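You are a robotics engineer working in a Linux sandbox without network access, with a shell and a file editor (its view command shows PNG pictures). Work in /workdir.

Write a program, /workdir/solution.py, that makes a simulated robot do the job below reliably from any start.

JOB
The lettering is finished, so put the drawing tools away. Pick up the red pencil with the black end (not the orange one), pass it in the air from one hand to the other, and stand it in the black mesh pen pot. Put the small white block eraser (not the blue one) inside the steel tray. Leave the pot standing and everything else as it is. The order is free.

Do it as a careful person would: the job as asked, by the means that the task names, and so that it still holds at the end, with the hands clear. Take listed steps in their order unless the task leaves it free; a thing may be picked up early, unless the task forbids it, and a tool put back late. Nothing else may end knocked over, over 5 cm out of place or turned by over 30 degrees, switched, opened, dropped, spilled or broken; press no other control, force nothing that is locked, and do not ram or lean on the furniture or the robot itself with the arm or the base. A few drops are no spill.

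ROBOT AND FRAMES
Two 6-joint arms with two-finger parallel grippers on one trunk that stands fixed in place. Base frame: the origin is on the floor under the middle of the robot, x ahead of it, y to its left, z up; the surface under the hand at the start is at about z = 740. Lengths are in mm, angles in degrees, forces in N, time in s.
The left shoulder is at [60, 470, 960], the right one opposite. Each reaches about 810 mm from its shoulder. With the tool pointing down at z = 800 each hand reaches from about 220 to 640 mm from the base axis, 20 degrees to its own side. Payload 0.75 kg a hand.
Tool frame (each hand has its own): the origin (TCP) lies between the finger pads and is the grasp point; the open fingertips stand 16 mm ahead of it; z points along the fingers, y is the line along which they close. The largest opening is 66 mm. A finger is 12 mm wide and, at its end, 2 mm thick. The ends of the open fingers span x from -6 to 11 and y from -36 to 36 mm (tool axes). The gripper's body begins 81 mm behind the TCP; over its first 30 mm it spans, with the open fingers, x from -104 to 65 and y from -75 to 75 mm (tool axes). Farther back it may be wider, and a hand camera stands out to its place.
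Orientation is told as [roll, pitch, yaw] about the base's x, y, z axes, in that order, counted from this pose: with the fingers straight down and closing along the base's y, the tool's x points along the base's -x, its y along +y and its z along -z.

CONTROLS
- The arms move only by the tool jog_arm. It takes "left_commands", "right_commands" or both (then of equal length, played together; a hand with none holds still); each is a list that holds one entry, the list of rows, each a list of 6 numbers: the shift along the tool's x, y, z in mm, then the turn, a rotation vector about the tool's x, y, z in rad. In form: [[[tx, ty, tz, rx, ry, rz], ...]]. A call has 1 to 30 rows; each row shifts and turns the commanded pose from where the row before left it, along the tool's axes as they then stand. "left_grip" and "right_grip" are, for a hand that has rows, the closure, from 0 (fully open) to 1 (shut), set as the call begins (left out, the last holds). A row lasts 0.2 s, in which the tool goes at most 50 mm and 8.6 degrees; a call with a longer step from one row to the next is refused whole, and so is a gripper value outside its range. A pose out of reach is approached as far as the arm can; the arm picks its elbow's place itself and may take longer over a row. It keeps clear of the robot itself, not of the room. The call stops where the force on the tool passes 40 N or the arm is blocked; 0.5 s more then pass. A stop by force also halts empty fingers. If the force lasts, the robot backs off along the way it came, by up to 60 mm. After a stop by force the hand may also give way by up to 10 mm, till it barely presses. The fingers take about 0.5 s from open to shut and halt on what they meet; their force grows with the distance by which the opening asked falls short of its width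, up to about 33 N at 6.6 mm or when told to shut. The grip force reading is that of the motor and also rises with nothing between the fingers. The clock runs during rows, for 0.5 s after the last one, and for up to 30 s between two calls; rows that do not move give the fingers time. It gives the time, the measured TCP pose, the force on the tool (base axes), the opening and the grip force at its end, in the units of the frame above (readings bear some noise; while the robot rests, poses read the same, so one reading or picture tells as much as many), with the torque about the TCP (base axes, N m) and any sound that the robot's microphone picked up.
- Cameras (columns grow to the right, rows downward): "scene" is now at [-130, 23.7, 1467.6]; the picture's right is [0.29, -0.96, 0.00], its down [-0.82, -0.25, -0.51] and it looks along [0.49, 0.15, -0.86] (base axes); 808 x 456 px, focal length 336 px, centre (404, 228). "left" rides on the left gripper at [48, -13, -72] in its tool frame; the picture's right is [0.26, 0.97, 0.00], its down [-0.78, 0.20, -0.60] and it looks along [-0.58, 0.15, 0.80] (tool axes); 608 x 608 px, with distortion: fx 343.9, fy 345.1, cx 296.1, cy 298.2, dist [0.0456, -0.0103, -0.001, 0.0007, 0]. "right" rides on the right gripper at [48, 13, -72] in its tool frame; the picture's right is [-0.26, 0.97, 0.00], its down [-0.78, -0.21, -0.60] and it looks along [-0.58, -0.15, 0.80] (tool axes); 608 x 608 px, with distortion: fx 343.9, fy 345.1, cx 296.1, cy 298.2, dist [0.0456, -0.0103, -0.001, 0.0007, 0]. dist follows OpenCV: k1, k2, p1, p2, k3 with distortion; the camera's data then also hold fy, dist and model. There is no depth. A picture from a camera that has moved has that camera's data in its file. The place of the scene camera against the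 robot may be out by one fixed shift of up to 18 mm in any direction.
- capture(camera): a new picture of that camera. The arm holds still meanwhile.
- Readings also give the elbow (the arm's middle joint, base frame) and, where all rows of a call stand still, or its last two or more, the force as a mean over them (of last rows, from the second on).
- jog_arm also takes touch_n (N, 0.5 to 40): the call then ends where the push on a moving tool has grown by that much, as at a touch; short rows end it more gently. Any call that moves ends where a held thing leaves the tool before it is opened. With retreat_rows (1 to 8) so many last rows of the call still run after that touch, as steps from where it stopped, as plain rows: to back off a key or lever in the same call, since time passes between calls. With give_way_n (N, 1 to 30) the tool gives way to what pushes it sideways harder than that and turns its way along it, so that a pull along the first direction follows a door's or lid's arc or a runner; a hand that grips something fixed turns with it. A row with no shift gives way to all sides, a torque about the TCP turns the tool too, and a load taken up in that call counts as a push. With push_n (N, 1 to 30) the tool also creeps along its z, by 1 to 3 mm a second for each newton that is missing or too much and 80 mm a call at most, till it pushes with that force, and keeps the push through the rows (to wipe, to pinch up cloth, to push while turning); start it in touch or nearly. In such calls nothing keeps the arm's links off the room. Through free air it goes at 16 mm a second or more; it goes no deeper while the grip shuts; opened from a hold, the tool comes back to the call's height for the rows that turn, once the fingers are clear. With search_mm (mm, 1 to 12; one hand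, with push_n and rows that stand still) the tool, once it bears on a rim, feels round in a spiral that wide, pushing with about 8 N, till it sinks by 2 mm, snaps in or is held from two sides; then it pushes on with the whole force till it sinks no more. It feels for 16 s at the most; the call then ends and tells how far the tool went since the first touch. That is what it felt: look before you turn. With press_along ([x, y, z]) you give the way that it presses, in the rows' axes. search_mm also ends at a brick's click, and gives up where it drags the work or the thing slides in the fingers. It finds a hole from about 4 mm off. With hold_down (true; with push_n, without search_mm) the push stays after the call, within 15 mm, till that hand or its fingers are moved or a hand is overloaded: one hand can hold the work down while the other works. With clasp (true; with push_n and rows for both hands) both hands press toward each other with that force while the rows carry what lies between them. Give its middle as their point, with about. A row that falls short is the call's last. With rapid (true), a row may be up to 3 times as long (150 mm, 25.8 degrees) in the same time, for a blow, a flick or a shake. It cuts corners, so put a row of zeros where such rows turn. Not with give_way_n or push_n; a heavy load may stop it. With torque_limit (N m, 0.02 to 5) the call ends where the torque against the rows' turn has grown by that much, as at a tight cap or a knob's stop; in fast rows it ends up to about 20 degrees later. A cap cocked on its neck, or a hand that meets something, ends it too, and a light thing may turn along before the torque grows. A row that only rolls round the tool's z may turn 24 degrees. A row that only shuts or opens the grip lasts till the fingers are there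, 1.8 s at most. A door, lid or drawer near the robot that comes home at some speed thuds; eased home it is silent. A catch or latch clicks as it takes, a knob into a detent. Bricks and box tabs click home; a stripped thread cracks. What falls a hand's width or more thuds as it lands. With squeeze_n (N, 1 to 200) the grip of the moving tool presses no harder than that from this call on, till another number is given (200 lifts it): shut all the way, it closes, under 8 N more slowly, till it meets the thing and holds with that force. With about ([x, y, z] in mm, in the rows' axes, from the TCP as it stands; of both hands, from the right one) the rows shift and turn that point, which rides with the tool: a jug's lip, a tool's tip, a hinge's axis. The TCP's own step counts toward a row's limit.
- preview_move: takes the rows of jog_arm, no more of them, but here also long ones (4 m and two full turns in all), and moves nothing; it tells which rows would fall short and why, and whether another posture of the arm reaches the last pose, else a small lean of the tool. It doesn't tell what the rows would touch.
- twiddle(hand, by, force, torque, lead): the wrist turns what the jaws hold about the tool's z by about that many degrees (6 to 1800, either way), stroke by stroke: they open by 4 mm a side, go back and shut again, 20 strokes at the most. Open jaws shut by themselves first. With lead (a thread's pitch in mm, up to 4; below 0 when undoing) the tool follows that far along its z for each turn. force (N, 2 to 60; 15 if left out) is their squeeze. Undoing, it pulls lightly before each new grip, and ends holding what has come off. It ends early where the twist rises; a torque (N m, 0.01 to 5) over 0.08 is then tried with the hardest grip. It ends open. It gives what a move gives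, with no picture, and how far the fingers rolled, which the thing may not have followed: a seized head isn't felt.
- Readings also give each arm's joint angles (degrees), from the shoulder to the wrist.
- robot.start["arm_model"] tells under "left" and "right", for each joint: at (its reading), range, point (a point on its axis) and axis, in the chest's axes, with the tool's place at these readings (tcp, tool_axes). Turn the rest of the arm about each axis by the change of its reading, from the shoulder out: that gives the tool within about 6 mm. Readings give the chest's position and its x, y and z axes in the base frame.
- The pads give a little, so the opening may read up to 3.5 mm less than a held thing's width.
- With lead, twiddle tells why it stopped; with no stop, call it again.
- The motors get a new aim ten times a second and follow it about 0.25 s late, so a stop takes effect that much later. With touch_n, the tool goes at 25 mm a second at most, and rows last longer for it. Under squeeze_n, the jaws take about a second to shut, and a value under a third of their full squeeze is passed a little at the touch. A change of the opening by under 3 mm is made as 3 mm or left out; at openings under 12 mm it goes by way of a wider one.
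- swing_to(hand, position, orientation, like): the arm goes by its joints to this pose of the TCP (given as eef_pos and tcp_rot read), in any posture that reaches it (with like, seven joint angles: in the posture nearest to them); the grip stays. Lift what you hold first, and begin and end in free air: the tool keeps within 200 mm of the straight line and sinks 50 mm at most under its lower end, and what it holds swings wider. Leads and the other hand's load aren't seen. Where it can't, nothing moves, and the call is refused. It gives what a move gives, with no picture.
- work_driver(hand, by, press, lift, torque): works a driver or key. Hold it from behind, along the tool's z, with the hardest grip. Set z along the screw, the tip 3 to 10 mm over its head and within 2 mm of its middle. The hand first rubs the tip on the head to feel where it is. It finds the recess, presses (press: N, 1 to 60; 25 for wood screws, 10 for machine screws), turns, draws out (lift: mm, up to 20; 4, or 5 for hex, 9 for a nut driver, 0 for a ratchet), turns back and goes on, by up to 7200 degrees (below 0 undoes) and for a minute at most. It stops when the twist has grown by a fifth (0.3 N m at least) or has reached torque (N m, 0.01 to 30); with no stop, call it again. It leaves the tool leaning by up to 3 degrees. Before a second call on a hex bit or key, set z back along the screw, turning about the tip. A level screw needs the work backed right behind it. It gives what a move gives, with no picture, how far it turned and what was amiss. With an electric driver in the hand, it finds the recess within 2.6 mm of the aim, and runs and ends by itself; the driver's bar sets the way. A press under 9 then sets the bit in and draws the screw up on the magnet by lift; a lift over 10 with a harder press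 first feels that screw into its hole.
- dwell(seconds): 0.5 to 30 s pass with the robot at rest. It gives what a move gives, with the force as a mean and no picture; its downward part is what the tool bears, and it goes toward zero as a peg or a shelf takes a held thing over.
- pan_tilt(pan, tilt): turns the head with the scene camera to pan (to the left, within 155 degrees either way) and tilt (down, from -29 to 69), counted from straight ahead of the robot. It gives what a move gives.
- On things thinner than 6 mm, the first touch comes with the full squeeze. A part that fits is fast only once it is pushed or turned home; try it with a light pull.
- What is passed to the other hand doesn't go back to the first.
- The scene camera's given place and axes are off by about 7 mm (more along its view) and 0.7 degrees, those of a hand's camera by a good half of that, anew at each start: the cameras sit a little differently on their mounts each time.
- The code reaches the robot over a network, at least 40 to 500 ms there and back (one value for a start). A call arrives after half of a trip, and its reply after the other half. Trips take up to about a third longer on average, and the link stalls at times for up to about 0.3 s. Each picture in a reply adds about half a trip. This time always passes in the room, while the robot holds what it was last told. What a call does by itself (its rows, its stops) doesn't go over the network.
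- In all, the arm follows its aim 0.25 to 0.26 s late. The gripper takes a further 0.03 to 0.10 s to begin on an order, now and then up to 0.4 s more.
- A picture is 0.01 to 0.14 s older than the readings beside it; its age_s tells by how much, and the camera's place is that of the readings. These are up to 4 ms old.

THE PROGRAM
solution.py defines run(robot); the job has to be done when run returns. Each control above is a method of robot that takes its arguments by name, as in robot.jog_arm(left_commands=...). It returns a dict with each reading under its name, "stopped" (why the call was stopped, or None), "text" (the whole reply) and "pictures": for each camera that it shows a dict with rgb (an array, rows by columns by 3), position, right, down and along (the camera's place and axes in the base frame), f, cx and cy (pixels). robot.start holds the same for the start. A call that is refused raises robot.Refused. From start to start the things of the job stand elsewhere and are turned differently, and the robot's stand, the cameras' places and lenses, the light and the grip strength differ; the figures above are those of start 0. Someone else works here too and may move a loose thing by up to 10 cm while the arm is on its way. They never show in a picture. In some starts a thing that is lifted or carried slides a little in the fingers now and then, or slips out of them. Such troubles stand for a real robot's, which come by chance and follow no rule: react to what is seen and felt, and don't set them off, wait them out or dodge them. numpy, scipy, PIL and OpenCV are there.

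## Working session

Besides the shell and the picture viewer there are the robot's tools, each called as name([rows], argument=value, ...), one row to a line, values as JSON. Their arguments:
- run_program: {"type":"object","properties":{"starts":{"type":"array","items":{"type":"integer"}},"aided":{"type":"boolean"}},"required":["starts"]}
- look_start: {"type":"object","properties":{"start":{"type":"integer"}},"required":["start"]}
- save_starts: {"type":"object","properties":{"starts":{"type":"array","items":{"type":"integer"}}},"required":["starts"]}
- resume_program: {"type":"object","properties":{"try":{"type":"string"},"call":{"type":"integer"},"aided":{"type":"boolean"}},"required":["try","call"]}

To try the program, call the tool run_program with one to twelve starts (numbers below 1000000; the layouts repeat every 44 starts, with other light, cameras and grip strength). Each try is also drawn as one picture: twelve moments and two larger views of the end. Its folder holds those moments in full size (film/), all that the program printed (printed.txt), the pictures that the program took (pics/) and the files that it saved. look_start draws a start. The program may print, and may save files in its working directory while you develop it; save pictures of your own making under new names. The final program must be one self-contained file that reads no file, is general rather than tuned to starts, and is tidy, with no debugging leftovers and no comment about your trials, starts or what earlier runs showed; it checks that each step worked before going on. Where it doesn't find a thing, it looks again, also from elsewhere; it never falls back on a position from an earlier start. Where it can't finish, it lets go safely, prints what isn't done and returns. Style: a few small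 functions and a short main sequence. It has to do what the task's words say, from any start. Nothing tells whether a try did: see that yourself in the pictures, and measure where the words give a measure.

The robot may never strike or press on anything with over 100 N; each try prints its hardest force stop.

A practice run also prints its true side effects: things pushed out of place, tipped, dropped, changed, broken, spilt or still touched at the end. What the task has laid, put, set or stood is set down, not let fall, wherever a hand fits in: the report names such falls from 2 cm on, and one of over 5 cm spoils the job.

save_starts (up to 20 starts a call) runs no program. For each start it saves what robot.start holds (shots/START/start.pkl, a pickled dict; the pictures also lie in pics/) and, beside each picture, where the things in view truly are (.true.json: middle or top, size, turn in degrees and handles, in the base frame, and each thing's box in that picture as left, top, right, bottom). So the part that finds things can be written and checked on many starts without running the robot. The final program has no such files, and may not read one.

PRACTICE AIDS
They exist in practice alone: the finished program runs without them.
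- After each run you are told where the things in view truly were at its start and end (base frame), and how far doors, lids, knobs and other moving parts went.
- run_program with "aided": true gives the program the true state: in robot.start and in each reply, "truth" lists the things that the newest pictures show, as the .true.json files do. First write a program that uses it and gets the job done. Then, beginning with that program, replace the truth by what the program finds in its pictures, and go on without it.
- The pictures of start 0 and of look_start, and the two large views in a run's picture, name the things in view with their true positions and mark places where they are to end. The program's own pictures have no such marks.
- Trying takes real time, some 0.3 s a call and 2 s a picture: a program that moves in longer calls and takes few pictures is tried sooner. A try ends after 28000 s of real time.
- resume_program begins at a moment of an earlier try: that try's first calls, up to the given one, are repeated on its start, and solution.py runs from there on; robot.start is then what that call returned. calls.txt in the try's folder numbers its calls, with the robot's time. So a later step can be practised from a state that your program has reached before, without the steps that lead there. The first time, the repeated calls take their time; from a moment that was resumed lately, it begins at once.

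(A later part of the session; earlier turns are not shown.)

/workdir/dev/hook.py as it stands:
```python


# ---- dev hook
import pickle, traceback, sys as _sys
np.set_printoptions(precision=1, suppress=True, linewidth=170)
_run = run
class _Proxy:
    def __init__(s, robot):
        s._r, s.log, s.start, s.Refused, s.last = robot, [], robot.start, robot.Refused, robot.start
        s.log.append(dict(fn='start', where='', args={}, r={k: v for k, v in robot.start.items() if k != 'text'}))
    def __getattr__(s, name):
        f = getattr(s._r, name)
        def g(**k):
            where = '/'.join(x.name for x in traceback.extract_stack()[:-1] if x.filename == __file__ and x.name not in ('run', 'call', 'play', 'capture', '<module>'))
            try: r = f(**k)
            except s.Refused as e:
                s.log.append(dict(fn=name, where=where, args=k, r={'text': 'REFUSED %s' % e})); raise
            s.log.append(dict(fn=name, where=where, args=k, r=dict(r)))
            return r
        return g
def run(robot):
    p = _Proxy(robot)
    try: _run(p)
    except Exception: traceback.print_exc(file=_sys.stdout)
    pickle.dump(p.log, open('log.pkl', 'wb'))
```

run_program(starts=[366,358,382,396], aided=true)

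```text
start 366: the program ran to its end; ended at 166 s after 106 calls; force stops 0; side effects: none; picture: runs/035_start366/film.png
truly, at the start (base frame, mm): HB pencil middle [563.0, -213.0, 744.0], turned 163.0 degrees; pen pot top [376.0, -86.0, 744.0], turned 100.0 degrees; eraser middle [473.0, 12.0, 745.0], turned 165.0 degrees; steel tray top [395.0, 288.0, 744.0], turned -166.0 degrees; pen pot middle [376.0, -86.0, 789.0], turned 100.0 degrees; paper ball middle [438.0, -296.0, 757.0]; sponge middle [339.0, -382.0, 756.0]; steel tray middle [395.0, 288.0, 753.0], turned -166.0 degrees; pot sharpener middle [462.0, 302.0, 760.0], turned -135.0 degrees; practice sheet middle [523.0, -424.0, 740.0], its own corners [[544.0, -297.0, 740.0], [396.0, -445.0, 740.0], [501.0, -550.0, 740.0], [649.0, -402.0, 740.0]], 100% lying open; paper ball middle [312.0, -481.0, 755.0]; ruler middle [540.0, 350.0, 764.0], turned -112.0 degrees
truly, at the end (base frame, mm): HB pencil middle [372.0, -70.0, 816.0], turned -91.0 degrees; pen pot top [376.0, -86.0, 744.0], turned 100.0 degrees; eraser middle [380.0, 300.0, 749.0], turned 157.0 degrees; steel tray top [395.0, 288.0, 744.0], turned -166.0 degrees; paper ball middle [312.0, -481.0, 755.0]; sponge middle [339.0, -382.0, 756.0]; steel tray middle [395.0, 288.0, 753.0], turned -166.0 degrees; paper ball middle [438.0, -296.0, 757.0]; pot sharpener middle [462.0, 302.0, 760.0], turned -135.0 degrees; sharpener crank middle [372.0, -688.0, 801.0], turned to 0.0 degrees (shut 0.0, open 360.0); shavings drawer middle [414.0, -639.0, 763.0], slid to 0.0 (shut 0.0, open 46.0); practice sheet middle [523.0, -424.0, 740.0], its own corners [[544.0, -297.0, 740.0], [396.0, -445.0, 740.0], [501.0, -550.0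, 740.0], [649.0, -402.0, 740.0]], 100% lying open; ruler middle [540.0, 350.0, 764.0], turned -111.0 degrees; pen pot middle [376.0, -86.0, 789.0], turned 100.0 degrees; 2B pencil middle [657.0, -474.0, 744.0], turned -131.0 degrees
truly, parts that move: sharpener crank turns from 0 (shut) to 360 (open) degrees: 0 at the start, 0 to 0 on the way, 0 at the end; shavings drawer slides from 0 (shut) to 46 (open) mm: 0 at the start, 0 to 0 on the way, 0 at the end

start 358: the program ran to its end; ended at 207 s after 108 calls; force stops 0; side effects: none; picture: runs/035_start358/film.png
truly, at the start (base frame, mm): HB pencil middle [578.0, -168.0, 744.0], turned -71.0 degrees; pen pot top [409.0, -43.0, 744.0], turned 104.0 degrees; eraser middle [495.0, -10.0, 745.0], turned 158.0 degrees; steel tray top [360.0, 253.0, 744.0], turned -166.0 degrees; pen pot middle [409.0, -43.0, 789.0], turned 104.0 degrees; pot sharpener middle [426.0, 267.0, 760.0], turned -135.0 degrees; steel tray middle [360.0, 253.0, 753.0], turned -166.0 degrees; ruler middle [505.0, 315.0, 764.0], turned -112.0 degrees; paper ball middle [403.0, -332.0, 757.0]; sponge middle [304.0, -417.0, 756.0]; practice sheet middle [487.0, -459.0, 740.0], its own corners [[509.0, -332.0, 740.0], [361.0, -481.0, 740.0], [465.0, -585.0, 740.0], [614.0, -437.0, 740.0]], 100% lying open; paper ball middle [276.0, -516.0, 755.0]
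truly, at the end (base frame, mm): HB pencil middle [401.0, -46.0, 830.0], turned -16.0 degrees; eraser middle [357.0, 242.0, 749.0], turned 55.0 degrees; steel tray top [360.0, 253.0, 744.0], turned -166.0 degrees; sponge middle [304.0, -417.0, 756.0]; paper ball middle [276.0, -516.0, 755.0]; paper ball middle [403.0, -332.0, 757.0]; steel tray middle [360.0, 253.0, 753.0], turned -166.0 degrees; pot sharpener middle [426.0, 267.0, 760.0], turned -135.0 degrees; practice sheet middle [487.0, -459.0, 740.0], its own corners [[509.0, -332.0, 740.0], [361.0, -481.0, 740.0], [465.0, -585.0, 740.0], [614.0, -437.0, 740.0]], 100% lying open; ruler middle [505.0, 315.0, 764.0], turned -112.0 degrees; shavings drawer middle [379.0, -675.0, 763.0], slid to 0.0 (shut 0.0, open 46.0); sharpener crank middle [337.0, -724.0, 801.0], turned to 0.0 degrees (shut 0.0, open 360.0); 2B pencil middle [622.0, -509.0, 744.0], turned -131.0 degrees; 4B pencil middle [649.0, -522.0, 744.0], turned -137.0 degrees; pen pot middle [409.0, -43.0, 789.0], turned 104.0 degrees
truly, parts that move: shavings drawer slides from 0 (shut) to 46 (open) mm: 0 at the start, 0 to 0 on the way, 0 at the end; sharpener crank turns from 0 (shut) to 360 (open) degrees: 0 at the start, 0 to 0 on the way, 0 at the end

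start 382: the program ran to its end; ended at 254 s after 158 calls; force stops 0; side effects: none; picture: runs/035_start382/film.png
truly, at the start (base frame, mm): HB pencil middle [565.0, -59.0, 744.0], turned 144.0 degrees; pen pot top [429.0, 83.0, 744.0], turned -148.0 degrees; eraser middle [462.0, 8.0, 745.0], turned -110.0 degrees; steel tray top [360.0, 324.0, 744.0], turned -166.0 degrees; sharpener crank middle [337.0, -653.0, 801.0], turned to 0.0 degrees (shut 0.0, open 360.0); shavings drawer middle [379.0, -604.0, 763.0], slid to 0.0 (shut 0.0, open 46.0); glue stick middle [509.0, -700.0, 788.0], turned -135.0 degrees; steel tray middle [360.0, 324.0, 753.0], turned -166.0 degrees; pot sharpener middle [426.0, 338.0, 760.0], turned -135.0 degrees; pen pot middle [429.0, 83.0, 789.0], turned -148.0 degrees; paper ball middle [276.0, -445.0, 755.0]; ruler middle [505.0, 386.0, 764.0], turned -112.0 degrees; marker pen middle [619.0, -619.0, 749.0], turned -130.0 degrees; practice sheet middle [487.0, -388.0, 740.0], its own corners [[509.0, -262.0, 740.0], [361.0, -410.0, 740.0], [465.0, -515.0, 740.0], [614.0, -366.0, 740.0]], 100% lying open; sponge middle [304.0, -346.0, 756.0]; masking tape middle [686.0, -672.0, 752.0], turned -135.0 degrees
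truly, at the end (base frame, mm): HB pencil middle [422.0, 68.0, 817.0], turned 54.0 degrees; eraser middle [340.0, 316.0, 749.0], turned -116.0 degrees; steel tray top [360.0, 324.0, 744.0], turned -166.0 degrees; paper ball middle [276.0, -445.0, 755.0]; sponge middle [304.0, -346.0, 756.0]; steel tray middle [360.0, 324.0, 753.0], turned -166.0 degrees; pot sharpener middle [426.0, 338.0, 760.0], turned -135.0 degrees; sharpener crank middle [337.0, -653.0, 801.0], turned to 0.0 degrees (shut 0.0, open 360.0); shavings drawer middle [379.0, -604.0, 763.0], slid to 0.0 (shut 0.0, open 46.0); paper ball middle [403.0, -261.0, 757.0]; ruler middle [505.0, 386.0, 764.0], turned -111.0 degrees; practice sheet middle [487.0, -388.0, 740.0], its own corners [[509.0, -262.0, 740.0], [361.0, -410.0, 740.0], [465.0, -515.0, 740.0], [614.0, -366.0, 740.0]], 100% lying open; 2B pencil middle [622.0, -439.0, 744.0], turned -131.0 degrees; pen pot middle [429.0, 84.0, 789.0], turned -148.0 degrees; 4B pencil middle [649.0, -451.0, 744.0], turned -137.0 degrees; colour pencil middle [656.0, -487.0, 744.0], turned -129.0 degrees
truly, parts that move: sharpener crank turns from 0 (shut) to 360 (open) degrees: 0 at the start, 0 to 0 on the way, 0 at the end; shavings drawer slides from 0 (shut) to 46 (open) mm: 0 at the start, 0 to 0 on the way, 0 at the end
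Setback: the pencil is not in the right hand

start 396: the program ran to its end; ended at 402 s after 191 calls; force stops 0; side effects: none; picture: runs/035_start396/film.png
truly, at the start (base frame, mm): HB pencil middle [552.0, -110.0, 744.0], turned -81.0 degrees; pen pot top [410.0, 17.0, 744.0], turned -149.0 degrees; eraser middle [453.0, -64.0, 745.0], turned 61.0 degrees; steel tray top [360.0, 253.0, 744.0], turned -166.0 degrees; pen pot middle [410.0, 17.0, 789.0], turned -149.0 degrees; paper ball middle [403.0, -332.0, 757.0]; steel tray middle [360.0, 253.0, 753.0], turned -166.0 degrees; pot sharpener middle [426.0, 267.0, 760.0], turned -135.0 degrees; sponge middle [304.0, -417.0, 756.0]; ruler middle [505.0, 315.0, 764.0], turned -112.0 degrees; practice sheet middle [487.0, -459.0, 740.0], its own corners [[509.0, -332.0, 740.0], [361.0, -481.0, 740.0], [465.0, -585.0, 740.0], [614.0, -437.0, 740.0]], 100% lying open; paper ball middle [277.0, -516.0, 755.0]
truly, at the end (base frame, mm): HB pencil middle [404.0, 13.0, 830.0], turned 90.0 degrees; pen pot top [410.0, 17.0, 744.0], turned -149.0 degrees; eraser middle [350.0, 260.0, 749.0], turned -120.0 degrees; steel tray top [360.0, 253.0, 744.0], turned -166.0 degrees; sponge middle [304.0, -417.0, 756.0]; paper ball middle [277.0, -516.0, 755.0]; paper ball middle [403.0, -332.0, 757.0]; steel tray middle [360.0, 253.0, 753.0], turned -166.0 degrees; pot sharpener middle [426.0, 267.0, 760.0], turned -135.0 degrees; practice sheet middle [487.0, -459.0, 740.0], its own corners [[509.0, -332.0, 740.0], [361.0, -481.0, 740.0], [465.0, -585.0, 740.0], [614.0, -437.0, 740.0]], 100% lying open; ruler middle [505.0, 315.0, 764.0], turned -111.0 degrees; shavings drawer middle [379.0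, -675.0, 763.0], slid to 0.0 (shut 0.0, open 46.0); sharpener crank middle [337.0, -724.0, 801.0], turned to 0.0 degrees (shut 0.0, open 360.0); 2B pencil middle [622.0, -509.0, 744.0], turned -131.0 degrees; 4B pencil middle [649.0, -522.0, 744.0], turned -137.0 degrees
truly, parts that move: shavings drawer slides from 0 (shut) to 46 (open) mm: 0 at the start, 0 to 0 on the way, 0 at the end; sharpener crank turns from 0 (shut) to 360 (open) degrees: 0 at the start, 0 to 0 on the way, 0 at the end
```

```bash
cd /workdir && ls && ls dev && wc -l src/*.py && cat dev/build.sh && ls -d tries/* 2>/dev/null | tail -20
```

```text
dev
pics
runs
shots
solution.py
src
start0
view
askew.py
base.py
build.sh
collect.py
creep.py
data.py
depth.py
ed.py
env.py
er_eval.py
er_score.py
er_try.py
er_view.py
fault.sh
hook.py
hover.py
intray.py
layouts.py
moved.py
moved2.py
pics.py
plan0.py
plan_eval.py
pnp.py
pot_eval.py
potclear.py
potmove.py
replan.py
sheet.py
src_012
src_013
src_019
src_022
src_026
src_029
sum.py
tcal.py
top_rows.py
trace.py
x1.py
x2.py
x3.py
x4.py
x5.py
x6.py
  120 src/a_geometry.py
  114 src/b_pictures.py
  110 src/c_things.py
  181 src/d_robot.py
  155 src/e_plan.py
  307 src/f_steps.py
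  987 total
#!/bin/bash
cd /workdir; if [ "$1" = final ]; then cat src/*.py > solution.py; else cat src/*.py dev/hook.py $1 > solution.py; fi
python3 -c "import ast;ast.parse(open('solution.py').read())"
```

```bash
cd /workdir && cat src/a_geometry.py src/b_pictures.py
```

```text
"""Put the white eraser in the steel tray, and the red pencil, by way of both hands, in the pen pot.

The head camera gives a rough map of the desk. Every fine step is steered by what a camera sees of a
thing next to the fingers, since the arms' own readings are some millimetres and degrees out.
Lengths are in mm and angles in degrees, in the base frame unless said otherwise.
"""
from collections import Counter, namedtuple
from itertools import product

import cv2
import numpy as np
from scipy import ndimage
from scipy.spatial.transform import Rotation

DESK, CHEST_EDGE = 740.0, 225.0
POT_RADIUS, POT_HEIGHT = 40.0, 98.0
PENCIL_LENGTH, PENCIL_RED, PENCIL_WIDTH = 172.0, 130.0, 7.6
ERASER_SIZE = np.array([32.0, 20.0, 11.0])
TRAY_SIZE = (275.0, 150.0)
CARRY_HEIGHT, TRAVEL_HEIGHT = 945.0, 980.0
MEETING_PLACE = np.array([500.0, 0.0, 965.0])
SPARE_GAP = 26.0                            # the fingers come down this much wider than the thing

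SIDE, OTHER = {"left": 1, "right": -1}, {"left": "right", "right": "left"}
UPPER_ARM, FOREARM, WRIST_TO_TCP, ELBOW_CRANK = 305.9, 300.0, 199.7, 11.3
FINGERTIP, FULL_GAP = 16.0, 66.0
FINGERTIP_OUTLINE = np.array([[13, 9.5, -4], [8.7, 0.5, 16], [-1.5, 0.3, 16], [-6.8, 1.3, -4]])
X, Y, UP = np.eye(3)
FINGERS_DOWN = np.diag([-1.0, 1.0, -1.0])

Pose = namedtuple("Pose", "p R")            # place, and the tool's axes as columns
Thing = namedtuple("Thing", "p along")      # middle, and the direction of its long side
Load = namedtuple("Load", "kind pitch lead")    # tool pitch at which it lies level; its middle's way to the camera's side


class Setback(Exception):
    """A step did not work; the job goes on from a new look at the desk."""


# ---------------------------------------------------------------- geometry

def unit(v):
    return v / np.linalg.norm(v, axis=-1, keepdims=True)


def dot(a, b):
    return (a * b).sum(-1)


def apart(a, b):
    """Distance as seen from above."""
    return np.linalg.norm((a - b)[..., :2], axis=-1)


def at_height(p, z):
    return np.array([p[0], p[1], z])


def heading(degrees):
    a = np.radians(degrees)
    return np.stack([np.cos(a), np.sin(a), 0 * a], -1)


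def bearing(v):
    return np.degrees(np.arctan2(v[..., 1], v[..., 0]))


def tool_axes(yaw, pitch=0.0, roll=0.0):
    """Fingers down with the camera's side toward `yaw`; then pitched, camera side down, and rolled."""
    angles = np.stack(np.broadcast_arrays(180.0 - yaw, -pitch, roll), -1)
    return FINGERS_DOWN @ Rotation.from_euler("ZYX", angles, degrees=True).as_matrix()


def load_axis(load):
    """The direction of a held thing's long side in the tool frame."""
    c, s, _ = heading(load.pitch)
    return np.array([c, 0, -s])


def shoulder(hand):
    return np.array([60.0, 470.0 * SIDE[hand], 960.0])


def joint_angles(hand, pose):
    """The seven joint readings (elbow up) for one or many poses, and how far the wrist is stretched."""
    z = pose.R[..., 2]
    wrist = pose.p - WRIST_TO_TCP * z - shoulder(hand)
    stretch = np.linalg.norm(wrist, axis=-1)
    slope = np.arccos(wrist[..., 2] / stretch)
    upper = slope - np.arccos(np.minimum((stretch**2 + UPPER_ARM**2 - FOREARM**2) / (2 * UPPER_ARM * stretch), 1))
    fore = slope + np.arccos(np.minimum((stretch**2 + FOREARM**2 - UPPER_ARM**2) / (2 * FOREARM * stretch), 1))
    waist = bearing(wrist)
    along = heading(waist) * np.sin(fore)[..., None] + UP * np.cos(fore)[..., None]
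    hinge = heading(waist + 90)
    under = np.cross(hinge, along)
    twist = np.arctan(-dot(z, hinge) / (dot(z, under) + 1e-9))
    hinge = hinge * np.cos(twist)[..., None] + under * np.sin(twist)[..., None]
    bend = np.arctan2(dot(z, np.cross(hinge, along)), dot(z, along))
    roll = np.arctan2(dot(pose.R[..., 0], hinge), dot(pose.R[..., 0], np.cross(hinge, z)))
    s = SIDE[hand]
    upper, fore, twist, bend, roll = np.degrees([upper, fore, twist, bend, roll])
    angles = [-s * waist, upper - ELBOW_CRANK, 0 * waist, fore - upper + ELBOW_CRANK, s * twist, bend, -s * roll]
    return np.stack(angles, -1), stretch


def finger_points(gap, side):
    """Points on one wedge-shaped finger, in the tool frame."""
    return np.array([[2 + a * (6 + w), side * (gap / 2 + b * (2 + w)), z]
                     for z, w in ((FINGERTIP, 0), (0, 6), (-18, 12), (-36, 19), (-56, 26), (-75, 26))
                     for a in (-1, 0, 1) for b in (0, 1)])


def gripper_points(hand, gap):
    """Points on the fingers, rail, camera, camera bracket and wrist, in the tool frame."""
    y = -13 * SIDE[hand]
    boxes = [((-27, 27, 3), (-75, 75, 9), (-112, -78, 2)), ((33, 65, 3), (y - 15, y + 15, 3), (-90, -57, 2)),
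             ((-104, -30, 5), (-23, 23, 3), (-135, -81, 3)), ((-32, 32, 3), (-32, 32, 3), (-230, -125, 4))]
    body = [list(product(*(np.linspace(*span) for span in box))) for box in boxes]
    return np.vstack([finger_points(gap, 1), finger_points(gap, -1), *body])


# ---------------------------------------------------------------- pictures

class Picture:
    """A camera's picture with its pose; `hidden` marks the pixels that the hand's own fingers cover."""

    def __init__(self, data, position=None):
        self.rgb = np.asarray(data["rgb"], np.float32)
        self.position = np.array(data["position"] if position is None else position, float)
        self.axes = np.column_stack([data["right"], data["down"], data["along"]])
        self.focal = np.array([data["f"], data.get("fy", data["f"])])
        self.centre = np.array([data["cx"], data["cy"]])
        self.distortion = data.get("dist", np.zeros(5))
        self.hidden = np.zeros(self.rgb.shape[:2], np.uint8)

    def pixels(self, points):
        q = (points - self.position) @ self.axes
        n = np.clip(q[..., :2] / np.maximum(q[..., 2:], 1e-3), -2, 2)
        k1, k2, p1, p2, k3 = self.distortion
        x, y, r2 = n[..., 0], n[..., 1], dot(n, n)
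        skew = np.stack([2 * p1 * x * y + p2 * (r2 + 2 * x * x), 2 * p2 * x * y + p1 * (r2 + 2 * y * y)], -1)
        return (n * (1 + r2 * (k1 + r2 * (k2 + r2 * k3)))[..., None] + skew) * self.focal + self.centre

    def sample(self, points, image=None, outside=cv2.BORDER_REPLICATE):
        """What the picture (or an image of its size) shows at a 2-D array of points."""
        image = self.rgb if image is None else image
        return cv2.remap(image, self.pixels(points).astype(np.float32), None, cv2.INTER_LINEAR, borderMode=outside)

    def shows(self, points):
        return self.sample(points, 1 - self.hidden, cv2.BORDER_CONSTANT) > 0

    def hide(self, points, margin):
        outline = cv2.convexHull(self.pixels(points).round().astype(np.int32))
        cv2.fillConvexPoly(self.hidden, outline, 1)
        cv2.polylines(self.hidden, [outline], True, 1, 2 * margin)

    def onto(self, points, z):
        """Where the lines of sight through these points meet the height z."""
        rays = points - self.position
        return self.position + rays * (z - self.position[2]) / rays[..., 2:]


class View:
    """A picture redrawn true to scale on a plane: rows run along u, columns along v."""

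    def __init__(self, picture, middle, half, step, u=X, v=Y):
        a, b = (np.arange(-h, h + step / 2, step) for h in half)
        self.picture, self.middle, self.half, self.step, self.u, self.v = picture, middle, half, step, u, v
        self.points = middle + a[:, None, None] * u + b[None, :, None] * v
        self.rgb = picture.sample(self.points)
        self.seen = self.wanted = picture.shows(self.points)

    def disc(self, radius):
        r = radius / self.step
        a = np.arange(-int(r), int(r) + 1)
        return (np.hypot(a[:, None], a) <= r).astype(np.uint8)

    def ring(self, radius):
        r = radius / self.step
        a = np.arange(-int(r) - 1, int(r) + 2)
        return np.maximum(1 - abs(np.hypot(a[:, None], a) - r), 0)

    def bar(self, length, width, angle, reach=60):
        r = int(reach / self.step)
        a, b = np.mgrid[-r:r + 1, -r:r + 1] * self.step
        c, s, _ = heading(angle)
        return np.clip((width / 2 - abs(b * c - a * s)) / self.step + 0.5, 0, 1) * (abs(a * c + b * s) <= length / 2)

    def direction(self, angle):
        c, s, _ = heading(angle)
        return c * self.u + s * self.v

    def peak(self, score):
        return self.points[np.unravel_index(np.argmax(score), score.shape)]


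def mean_over(image, kernel):
    return cv2.filter2D(image, -1, (kernel / kernel.sum()).astype(np.float32), borderType=cv2.BORDER_REPLICATE)


def redness(view):
    """Up to 1 for red; nothing for the desk's brown, for orange, white, grey and blue."""
    r, g, b = np.moveaxis(view.rgb, -1, 0)
    brown = (r - g > 25) & (g - b > 0.5 * (r - g))
    hue = np.percentile((r - g)[brown] / (g - b)[brown], 60) if brown.mean() > 0.1 else 1.2
    return np.clip((r - g - max(hue, 1) * abs(g - b)) / 70, 0, 1) * view.seen


def greyness(view):
    """About 1 for colourless things and 0 for the brown wood of the desk."""
    r, _, b = np.log(np.moveaxis(view.rgb, -1, 0) + 10)
    return np.clip(1 - (r - b) / max(np.percentile(r - b, 70), 0.45), 0, 1) * view.seen


def whiteness(view, local=False):
    """About 1 for white things and 0 for wood and all that is darker; `local` also discounts broad glare."""
    blue = view.rgb[..., 2] * view.seen
    ground, white = np.percentile(blue[view.seen], [40, 99]) if view.seen.any() else (0, 255)
    if local:
        ground = np.maximum(cv2.medianBlur(blue.astype(np.uint8), int(75 / view.step) | 1), np.float32(ground))
    return np.clip(3 * (blue - ground) / np.maximum(white - ground, 70) - 0.7, 0, 1).astype(np.float32)


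def camera_offset(data, tool, gap):
    """Where a hand's camera truly sits in the tool frame: the place that lays the fingertips on their edges."""
    picture = Picture(data)
    smooth = cv2.GaussianBlur(np.log(picture.rgb + 20), None, 1.5)
    slopes = np.dstack([cv2.Sobel(smooth, -1, 1, 0), cv2.Sobel(smooth, -1, 0, 1)])
    sharpness = np.tanh(np.linalg.norm(slopes, axis=-1) / 1.5)
    outline = FINGERTIP_OUTLINE + Y * gap / 2
    edges = np.vstack([np.linspace(a, b, 12) * [1, s, 1] for a, b in zip(outline, outline[1:]) for s in (1, -1)])
    shifts = np.array(list(product(np.arange(-9, 9.1, 0.6), repeat=3)))
    fit = picture.sample(tool.p + (edges - shifts[:, None]) @ tool.R.T, sharpness).mean(1)
    return (picture.position - tool.p) @ tool.R + shifts[np.argmax(fit - 3e-4 * dot(shifts, shifts))]
```

```bash
cd /workdir && cat src/c_things.py src/d_robot.py
```

```text
# ---------------------------------------------------------------- finding things

def best_fit(view, score_at, angles):
    """The score, place and angle at which `score_at(angle)`, a map over the view, is highest."""
    maps = ((score_at(angle) * view.wanted, angle) for angle in angles)
    return max(((m.max(), view.peak(m), angle) for m, angle in maps), key=lambda fit: fit[0])


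def find_red_line(view, angles, length, strictness=1.0):
    """The ends of the red stretch of a pencil that lies in the view's plane, or None."""
    red = redness(view)
    score, middle, angle = best_fit(view, lambda a: mean_over(red, view.bar(length, 8, a))
                                    - mean_over(red, view.bar(length, 24, a)), angles)
    if score < 0.07 * strictness:
        return None
    along, normal = view.direction(angle), np.cross(view.u, view.v)
    for _ in range(2):
        strip = View(view.picture, middle, (PENCIL_RED, 10), 1, along, np.cross(normal, along))
        red = np.maximum(redness(strip) - 0.4 * score, 0)
        weight = red.sum(1)
        rows = np.flatnonzero(ndimage.median_filter(weight, 5) > 2 * score)
        if len(rows) < length / 3:
            return None
        window = abs(rows[:, None] + PENCIL_RED / 2 - rows) <= PENCIL_RED / 2
        rows = rows[window[window.sum(1).argmax()]]
        across = red[rows] @ np.arange(red.shape[1]) / (weight[rows] + 1e-6)
        slope, shift = np.polyfit(rows, across, 1, w=np.sqrt(weight[rows]))
        ends = np.array([strip.points[0, 0] + k * strip.u + (shift + slope * k) * strip.v for k in rows[[0, -1]]])
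        middle, along = ends.mean(0), unit(ends[1] - ends[0])
    return ends


def find_pencil(view, strictness=1.0):
    ends = find_red_line(view, range(0, 180, 6), 90, strictness)
    return None if ends is None else Thing(ends.mean(0), unit(ends[1] - ends[0]))


def find_pot(view, strictness=1.0):
    """The pot is a dark grey disc on the desk with a thin dark ring straight above it."""
    rim = View(view.picture, at_height(view.middle, DESK + POT_HEIGHT - 2), view.half, view.step)
    light = np.log(rim.rgb[..., 0] + 20)
    thin = np.minimum(cv2.morphologyEx(light, cv2.MORPH_BLACKHAT, rim.disc(6)), 0.4) / 0.4
    base = greyness(view) * (view.rgb[..., 0] < 0.75 * np.median(view.rgb[..., 0]))
    beside = rim.ring(POT_RADIUS + 6), rim.ring(POT_RADIUS - 9)
    ring = mean_over(thin, rim.ring(POT_RADIUS - 1.5)) - np.mean([mean_over(thin, r) for r in beside], 0)
    disc = mean_over(base, view.disc(POT_RADIUS - 4)) - mean_over(base, view.ring(POT_RADIUS + 9))
    score = np.maximum(ring, 0) * np.maximum(disc, 0)
    return at_height(view.peak(score), DESK) if score.max() > 0.1 * strictness else None


def block_outline(view, size, angle, margin):
    """A block as the camera would see it at the middle of the view, grown by a margin."""
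    sight = view.middle - view.picture.position
    skew = sight * size[2] / 2 / sight[2]
    corners = [a * (size[0] / 2 + margin) * heading(angle) + b * (size[1] / 2 + margin) * heading(angle + 90) + c * skew
               for a, b, c in product((1, -1), repeat=3)]
    r = int(45 / view.step)
    outline = cv2.convexHull(np.round((np.array(corners)[:, 1::-1] / view.step + r) * 16).astype(np.int32))
    return cv2.fillConvexPoly(np.zeros((2 * r + 1, 2 * r + 1), np.uint8), outline, 255, cv2.LINE_AA, 4) / 255


def find_eraser(view, strictness=1.0):
    """A white block of the eraser's size, flat or else on its edge, seen to have nothing white around it."""
    white = np.minimum(whiteness(view, local=True), cv2.morphologyEx(whiteness(view), cv2.MORPH_TOPHAT, view.disc(24)))
    white = cv2.morphologyEx(white, cv2.MORPH_CLOSE, view.disc(4))
    maybe_white = np.maximum(white, 0.4 * ~view.seen, dtype=np.float32)

    def score_at(angle):
        inner, edge, outer = (block_outline(view, size, angle, margin) for margin in (-1, 0, 7))
        return mean_over(white, inner) - 2.2 * mean_over(maybe_white, outer - edge)

    for size in (ERASER_SIZE, ERASER_SIZE[[0, 2, 1]]):
        score, middle, angle = best_fit(view, score_at, range(0, 180, 6))
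        if score > 0.63 * strictness:
            return Thing(middle, heading(angle))
    return None


def find_tray(view):
    """A dull grey rectangle of the tray's size with wood around it."""
    dull = np.clip(4 * greyness(view) - 0.8, 0, 1) * (1 - whiteness(view))
    evidence = (2 * dull - 1) * view.seen

    def score_at(angle):
        inner, outer = (view.bar(TRAY_SIZE[0] + m, TRAY_SIZE[1] + m, angle, 200) for m in (0, 50))
        return mean_over(evidence, inner) - mean_over(evidence, outer - inner)

    score, middle, angle = best_fit(view, score_at, range(0, 180, 4))
    return Thing(middle, heading(angle)) if score > 0.6 else None


def inside_tray(tray, points):
    """How far points are from the tray's nearest wall; below 0 outside."""
    offset = points - tray.p
    return np.minimum(TRAY_SIZE[0] / 2 - abs(offset @ tray.along),
                      TRAY_SIZE[1] / 2 - abs(offset @ np.cross(UP, tray.along)))


def red_in_pot(picture, pot, margin):
    """Whether red shows over the pot's floor, where no pencil that lies beside the pot can be."""
    view = View(picture, pot + 4 * UP, (100, 100), 1)
    return (redness(view)[apart(view.points, pot) < POT_RADIUS + margin] > 0.4).sum() > 15


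# gaps: the readings of fingers that hold it; sides, askew, roll: how the fingers may stand to it
Kind = namedtuple("Kind", "name find length width gaps sides askew roll")
ERASER = Kind("eraser", find_eraser, *ERASER_SIZE[:2], (6, 34), (0, 90, 180, 270), 27, 12)
PENCIL = Kind("pencil", find_pencil, PENCIL_LENGTH, PENCIL_WIDTH, (0.7, 9.5), (0, 180), 40, 6)


# ---------------------------------------------------------------- the robot

class Rig:
    """The robot with its newest readings, its two arms and the head camera, and what it has done so far."""

    def __init__(self, robot):
        self.robot, self.readings = robot, robot.start
        self.arms = {hand: Arm(self, hand) for hand in ("right", "left")}
        self.eraser_lifted = self.pencil_stood = False
        self.desk = None                    # the newest complete map
        self.taker = None                   # the hand that the pencil was passed to
        self.misses = Counter()             # for each way, its grasps that did not further the job

    def call(self, control, **arguments):
        try:
            self.readings = getattr(self.robot, control)(**arguments)
        except self.robot.Refused as refusal:
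            raise Setback(f"{control} was refused: {refusal}") from None

    def capture(self, camera):
        return self.robot.capture(camera=camera)["pictures"][camera]

    def head_picture(self):
        picture = Picture(self.capture("scene"))
        picture.hide(np.array(list(product((0, CHEST_EDGE), (-600, 600), [DESK]))), 1)
        return picture

    def park(self):
        for arm in sorted(self.arms.values(), key=lambda arm: arm.holding):
            arm.park()


class Arm:
    """One arm. Its soft joints trail their command, so each move is reckoned from the readings."""

    def __init__(self, rig, hand):
        self.rig, self.hand, self.load = rig, hand, None
        self.camera_offsets = [camera_offset(rig.readings["pictures"][hand], self.pose, self.gap)]

    @property
    def pose(self):
        turn = Rotation.from_euler("xyz", self.rig.readings[self.hand + "_tcp_rot"], degrees=True)
        return Pose(np.array(self.rig.readings[self.hand + "_eef_pos"], float), turn.as_matrix() @ FINGERS_DOWN)

    @property
    def level(self):
        return self.pose.R[2, 2] > -0.6

    @property
    def gap(self):
        return self.rig.readings[self.hand + "_finger_gap"]

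    @property
    def holding(self):
        return self.load is not None and self.load.kind.gaps[0] < self.gap < self.load.kind.gaps[1]

    def check_load(self):
        if not self.holding:
            raise Setback(f"the {self.load.kind.name} is not in the {self.hand} hand")

    def check_free(self):
        if self.rig.readings["stopped"]:
            raise Setback(f"the {self.hand} arm was {self.rig.readings['stopped']}")

    def play(self, rows, gap=None, **options):
        if gap is not None:
            options[self.hand + "_grip"] = 1 - min(gap / FULL_GAP, 1)
        self.rig.call("jog_arm", **{self.hand + "_commands": [np.asarray(rows, float).tolist()]}, **options)

    def jog(self, goal, pace=25):
        """One straight move; `pace` is the length of a row."""
        start = self.pose
        shift, turn = (goal.p - start.p) @ start.R, Rotation.from_matrix(start.R.T @ goal.R).as_rotvec()
        count = int(min(max(np.linalg.norm(shift) / pace, np.linalg.norm(turn) / 0.11) + 1, 30))
        so_far = Rotation.from_rotvec(np.arange(count)[:, None] * turn / count)
        self.play(np.c_[so_far.inv().apply(shift), np.tile(turn, (count, 1))] / count)
        self.check_free()

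    def move(self, goal, within=8, pace=25):
        for _ in range(4):
            self.jog(goal, pace)
            if np.linalg.norm((goal.p - self.pose.p) * [1, 1, 0.5]) < within:
                return

    def reach(self, goal, within=8, pace=25):
        """A move that has to arrive."""
        self.move(goal, within, pace)
        askew = np.degrees(Rotation.from_matrix(self.pose.R.T @ goal.R).magnitude())
        if np.linalg.norm(goal.p - self.pose.p) > 35 or askew > 15:
            raise Setback(f"the {self.hand} arm does not get to its goal")

    def roll_to(self, angle):
        """Turn the last joint on the spot: a straight move would take the shorter way, into the joint's stop."""
        turn = np.radians(SIDE[self.hand] * (self.rig.readings[self.hand + "_joint angles"][6] - angle))
        count = int(abs(turn) / 0.2) + 1
        self.play([[0, 0, 0, 0, 0, turn / count]] * count)

    def swing(self, goal):
        """A move by the joints, or a straight one where that is refused."""
        turn = goal.R @ FINGERS_DOWN
        yaw = bearing(turn[:, 0])
        rest = Rotation.from_euler("z", -yaw, degrees=True).as_matrix() @ turn
        roll, pitch = np.degrees([np.arctan2(-rest[1, 2], rest[1, 1]), np.arctan2(-rest[2, 0], rest[0, 0])])
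        angles = joint_angles(self.hand, goal)[0]
        try:
            self.rig.call("swing_to", hand=self.hand, position=goal.p.tolist(), orientation=[roll, pitch, float(yaw)],
                          like=angles.tolist())
        except Setback:
            self.roll_to(angles[6])
            self.move(goal, within=20)
        self.check_free()

    def travel(self, goal):
        """Go far through free air. The wrist first unwinds, or swings over on the spot, where it has to."""
        bend, roll = joint_angles(self.hand, goal)[0][5:]
        bend_now, roll_now = self.rig.readings[self.hand + "_joint angles"][5:]
        if abs(roll - roll_now) > 150:
            self.roll_to(0)
        if bend * bend_now < 0:
            yaw = 180.0 - 30 * SIDE[self.hand]
            wrist = shoulder(self.hand) - 350 * heading(yaw) + 180 * UP
            before, after = tool_axes(yaw, np.array([95.0, 0.0] if bend > 0 else [0.0, 95.0]))
            self.move(Pose(wrist + WRIST_TO_TCP * before[:, 2], before), within=30, pace=35)
            self.swing(Pose(wrist + WRIST_TO_TCP * after[:, 2], after))
        if bend > 0:
            self.swing(goal)
        else:
            self.move(goal, pace=35)

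    def grip(self, gap):
        """A stop by force halts the fingers halfway, so the order is then given again."""
        for _ in range(3):
            self.play(np.zeros((2, 6)), gap)
            if not self.rig.readings["stopped"]:
                return

    def let_go(self, by=SPARE_GAP):
        self.load = None
        self.grip(self.gap + by)

    def touch_down(self):
        """Creep straight down until the tool bears lightly on something and sinks no more."""
        before = np.inf
        for _ in range(10):
            self.play(np.zeros((15, 6)), push_n=3, press_along=(-UP @ self.pose.R).tolist())
            if before - self.pose.p[2] < 2:
                return
            before = self.pose.p[2]

    def rise(self, height):
        if self.pose.p[2] < height - 10:
            self.move(raised(self.hand, self.pose, height), within=20)

    def back_off(self):
        self.move(Pose(self.pose.p - 90 * self.pose.R[:, 2] + 15 * UP, self.pose.R), within=20)

    def park(self):
        """Go to the side, out of the head camera's way; an empty hand opens."""
        side = SIDE[self.hand]
        home = Pose(np.array([280.0, 420.0 * side, TRAVEL_HEIGHT]), tool_axes(180.0 - 10 * side))
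        if self.load is not None and not self.holding:
            self.let_go()
        if self.level and not self.holding:
            self.back_off()
        self.rise(TRAVEL_HEIGHT + 60 * self.holding)
        if not self.holding and self.gap < FULL_GAP - 2:
            self.grip(FULL_GAP)
        if np.linalg.norm(self.pose.p - home.p) > 25:
            self.travel(home)

    def look(self):
        data, tool = self.rig.capture(self.hand), self.pose
        if not self.level and self.gap > FULL_GAP - 2:
            self.camera_offsets.append(camera_offset(data, tool, self.gap))
        picture = Picture(data, tool.p + tool.R @ np.median(self.camera_offsets, 0))
        for side in (1, -1):
            finger = finger_points(self.gap, side)
            picture.hide(tool.p + finger[finger[:, 2] > -40] @ tool.R.T, 2)
        return picture
```

```bash
cd /workdir && cat src/e_plan.py
```

```text
# ---------------------------------------------------------------- planning

# purpose: "finish" the job, "pass" to the other hand, or "bring" to a better place on the desk;
# leads: where the thing's middle may be, as in Load, the best first; steepest: the tool's largest pitch
Way = namedtuple("Way", "hand purpose penalty leads steepest", defaults=((0,), 44))
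ERASER_WAYS = [Way("left", "finish", 0), Way("right", "bring", 6)]
TAKEN_OVER = Load(PENCIL, -15.0, 50.0)


def pencil_ways(taker):
    """Either hand may pass the pencil; once it has been passed, it never goes the other way."""
    low = (-22, -5, -38)
    if taker is None:
        return [Way("right", "pass", 0, low), Way("left", "pass", 8, low)]
    return [Way(taker, "finish", 0, (50, 42), 4), Way(taker, "bring", 15, (0, 30, -30)), Way(OTHER[taker], "pass", 40, low)]


class Desk:
    """What the head camera shows of the desk. `error` takes its places to where a hand finds them."""

    def __init__(self):
        self.view = self.pot = self.tray = None
        self.error = np.zeros(3)

    def update(self, picture):
        self.view = View(picture, np.array([490.0, 0.0, DESK + 4]), (320, 560), 2)
        self.view.wanted = self.view.seen & (self.view.points[..., 1] > -400)
        pot = find_pot(self.view)
        self.pot = self.pot if pot is None else pot
        self.tray = find_tray(View(picture, np.array([490.0, 0.0, DESK + 22]), (320, 560), 4)) or self.tray

    def follow_pot(self, picture):
        """Look for the pot near its last place; true if it is seen."""
        pot = find_pot(View(picture, self.pot + 4 * UP, (140, 140), 2))
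        self.pot = self.pot if pot is None else pot
        return pot is not None

    def room(self, but=None):
        """A map of the distance to the nearest low thing on the desk or the tray's floor, but for a masked one."""
        view = self.view
        sheets = cv2.morphologyEx(whiteness(view), cv2.MORPH_OPEN, view.disc(35)) > 0.5
        sheets = cv2.dilate(sheets.astype(np.uint8), view.disc(20)) * (greyness(view) > 0)
        things = ((greyness(view) > 0.35) & (sheets == 0)).astype(np.uint8)
        things = (cv2.morphologyEx(things, cv2.MORPH_OPEN, view.disc(5)) > 0) | (redness(view) > 0.25)
        inside = inside_tray(self.tray, view.points)
        light = cv2.GaussianBlur(np.log(view.rgb.mean(-1) + 10), None, 1)
        things[inside > 0] = True
        things[inside > 20] = abs(light - np.median(light[inside > 20]))[inside > 20] > 0.5
        return ndimage.distance_transform_edt(~things if but is None else ~things | but) * view.step

    def look_up(self, room, points):
        cells = np.moveaxis((points - self.error - self.view.points[0, 0])[..., :2] / self.view.step, -1, 0)
        return ndimage.map_coordinates(room, cells, order=0, mode="nearest")

    def spot_in_tray(self):
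        points = self.view.points
        score = self.room() - 0.1 * apart(points, self.tray.p)
        return self.view.peak(np.where(inside_tray(self.tray, points) > 20, score, -np.inf)) + self.error

    def beside_tray(self, spot):
        """The place next to a spot that is just outside the tray's right wall; the spot, if the pot is in the way."""
        out = np.cross(UP, self.tray.along) * -np.sign(self.tray.along[0] or 1)
        place = spot + (TRAY_SIZE[1] / 2 + 25 - (spot - self.error - self.tray.p) @ out) * out
        return place if apart(place, self.pot + self.error) > POT_RADIUS + 70 else spot


def beyond(value, limit, scale):
    return (np.maximum(value - limit, 0) / scale) ** 2


def awkwardness(hand, pose):
    """A cost for poses at the end of the arm's reach, with a straight wrist, or near the end of its roll."""
    angles, stretch = joint_angles(hand, pose)
    bend, roll = abs(angles[..., 5]), abs(angles[..., 6])
    return (beyond(stretch, 545, 14) + beyond(stretch, 570, 2) + beyond(-bend, -25, 8)
            + beyond(roll, 0, 150) + beyond(roll, 140, 8))


def cheapest(poses, costs):
    best = np.argmin(costs)
    return Pose(poses.p[best], poses.R[best])


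def raised(hand, pose, height):
    """The pose at another height, drawn toward the shoulder as far as the arm's reach asks."""
    inward = heading(bearing(shoulder(hand) - pose.p + WRIST_TO_TCP * pose.R[:, 2]))
    places = at_height(pose.p, height) + np.arange(0, 200, 2)[:, None] * inward
    limit = max(joint_angles(hand, pose)[1], 560)
    return Pose(places[np.argmax(joint_angles(hand, Pose(places, pose.R))[1] <= limit)], pose.R)


def outlook(hand, place, pot):
    """A high pose from which the hand's camera sees a place on the desk between the fingers, past the pot."""
    aside, distance = np.array(list(product(range(-60, 61, 15), range(80, 340, 20)))).T
    yaw = bearing(shoulder(hand) - place) + aside
    poses = Pose(at_height(place, CARRY_HEIGHT) + distance[:, None] * heading(yaw), tool_axes(yaw))
    sight = place + np.linspace(0, 0.36, 8)[:, None, None] * (distance[:, None] + 48) * heading(yaw)
    return cheapest(poses, 4 * awkwardness(hand, poses) + (aside / 50) ** 2 + ((distance - 80) / 100) ** 2
                    + beyond(-apart(sight, pot).min(0), -POT_RADIUS - 25, 8))


def best_reach(hand, desk, room, kind, places, yaws, pitches, costs):
    """The least costly way to put the fingertips on the desk at one of the places, each with its angles and cost."""
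    k, roll = (a.ravel() for a in np.meshgrid(range(len(places)), np.linspace(-1, 1, 5)))
    R = tool_axes(yaws[k], pitches[k], roll * kind.roll)
    poses = Pose(places[k] - (FINGERTIP - 4) * R[..., 2], R)
    shape = gripper_points(hand, kind.width + SPARE_GAP)
    points = poses.p[:, None] + np.einsum("nij,mj->nmi", R, shape)
    height = points[..., 2] - DESK
    off_pot = np.maximum(apart(points, desk.pot + desk.error) - POT_RADIUS, height - POT_HEIGHT).min(1)
    off_things = (desk.look_up(room, points) + np.maximum(height - 30, 0)).min(1)
    cost = (costs[k] + (pitches[k] / 25) ** 2 + (1.5 * roll) ** 2 + awkwardness(hand, poses)
            + beyond(-height[:, shape[:, 2] < -50].min(1), -25, 7) + beyond(-points[..., 0].min(1), -CHEST_EDGE, 10)
            + beyond(-off_pot, -34, 10) + beyond(-off_pot, -18, 3) + beyond(-off_things, -14, 7))
    return cost.min(), cheapest(poses, cost)


def plan_grasp(desk, kind, thing, way):
    """The cost and the pose of the best grasp on a thing that lies on the desk."""
    offset = desk.view.points + desk.error - thing.p
    along = np.clip(offset @ thing.along, -kind.length / 2, kind.length / 2)
    room = desk.room(but=apart(offset, along[..., None] * thing.along) < kind.width / 2 + 12)
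    side, askew, lead, pitch = np.array(list(product(
        kind.sides, np.linspace(-kind.askew, kind.askew, 9), way.leads, range(-32, way.steepest + 1, 4)))).T
    yaws = bearing(thing.along) + side
    places = at_height(thing.p, DESK + 4) - lead[:, None] * heading(yaws)
    ride_up = abs(np.sin(np.radians(askew)) * np.sin(np.radians(pitch)))    # slanted edges climb a thing lying askew
    costs = (way.penalty + (1.9 * askew / kind.askew) ** 2 + beyond(ride_up, 0.11, 0.025) + (side % 180 > 0)
             + ((lead - way.leads[0]) / 25) ** 2)
    return best_reach(way.hand, desk, room, kind, places, yaws + askew, pitch, costs)


def plan_lay_down(hand, desk, load):
    """A pose that puts a held thing on a free part of the desk, where the hand that needs it next gets at it."""
    x, y, turn, tilt = np.array(list(product(
        range(380, 570, 30), range(-120, 160, 30), range(-120, 121, 30), range(-2, 3)))).T
    places, room = np.c_[x, y, 0 * x + DESK + 4], desk.room()
    yaws = bearing(shoulder(hand) - places) + turn
    points = places + (load.lead + np.linspace(-0.5, 0.5, 9)[:, None, None] * load.kind.length) * heading(yaws)
    way_in = shoulder("left" if load.kind is ERASER else hand) - places
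    off_pot = apart(np.vstack([points, [places + 0.1 * way_in]]), desk.pot + desk.error).min(0)
    costs = (beyond(-desk.look_up(room, points).min(0), -50, 10) + beyond(-off_pot, -140, 25)
             + beyond(apart(way_in, 0), 590, 30) + tilt ** 2)
    return best_reach(hand, desk, room, load.kind, places, yaws, load.pitch + tilt * 650 / load.kind.length, costs)[1]


def over_pot(hand, place, load):
    """The pose that holds the pencil with its foot over the pot: upright, or leaning a little for a longer reach."""
    turn, lean = np.array(list(product(range(0, 31, 5), range(0, 13, 3)))).T
    R = tool_axes(SIDE[hand] * (90.0 + turn), np.clip(90 + load.pitch + lean, 55, 100))
    foot = (load.lead + PENCIL_LENGTH / 2) * load_axis(load)
    poses = Pose(at_height(place, DESK + POT_HEIGHT + 45) - R @ foot, R)
    return cheapest(poses, awkwardness(hand, poses) + (turn / 60) ** 2 + (lean / 6) ** 2)
```

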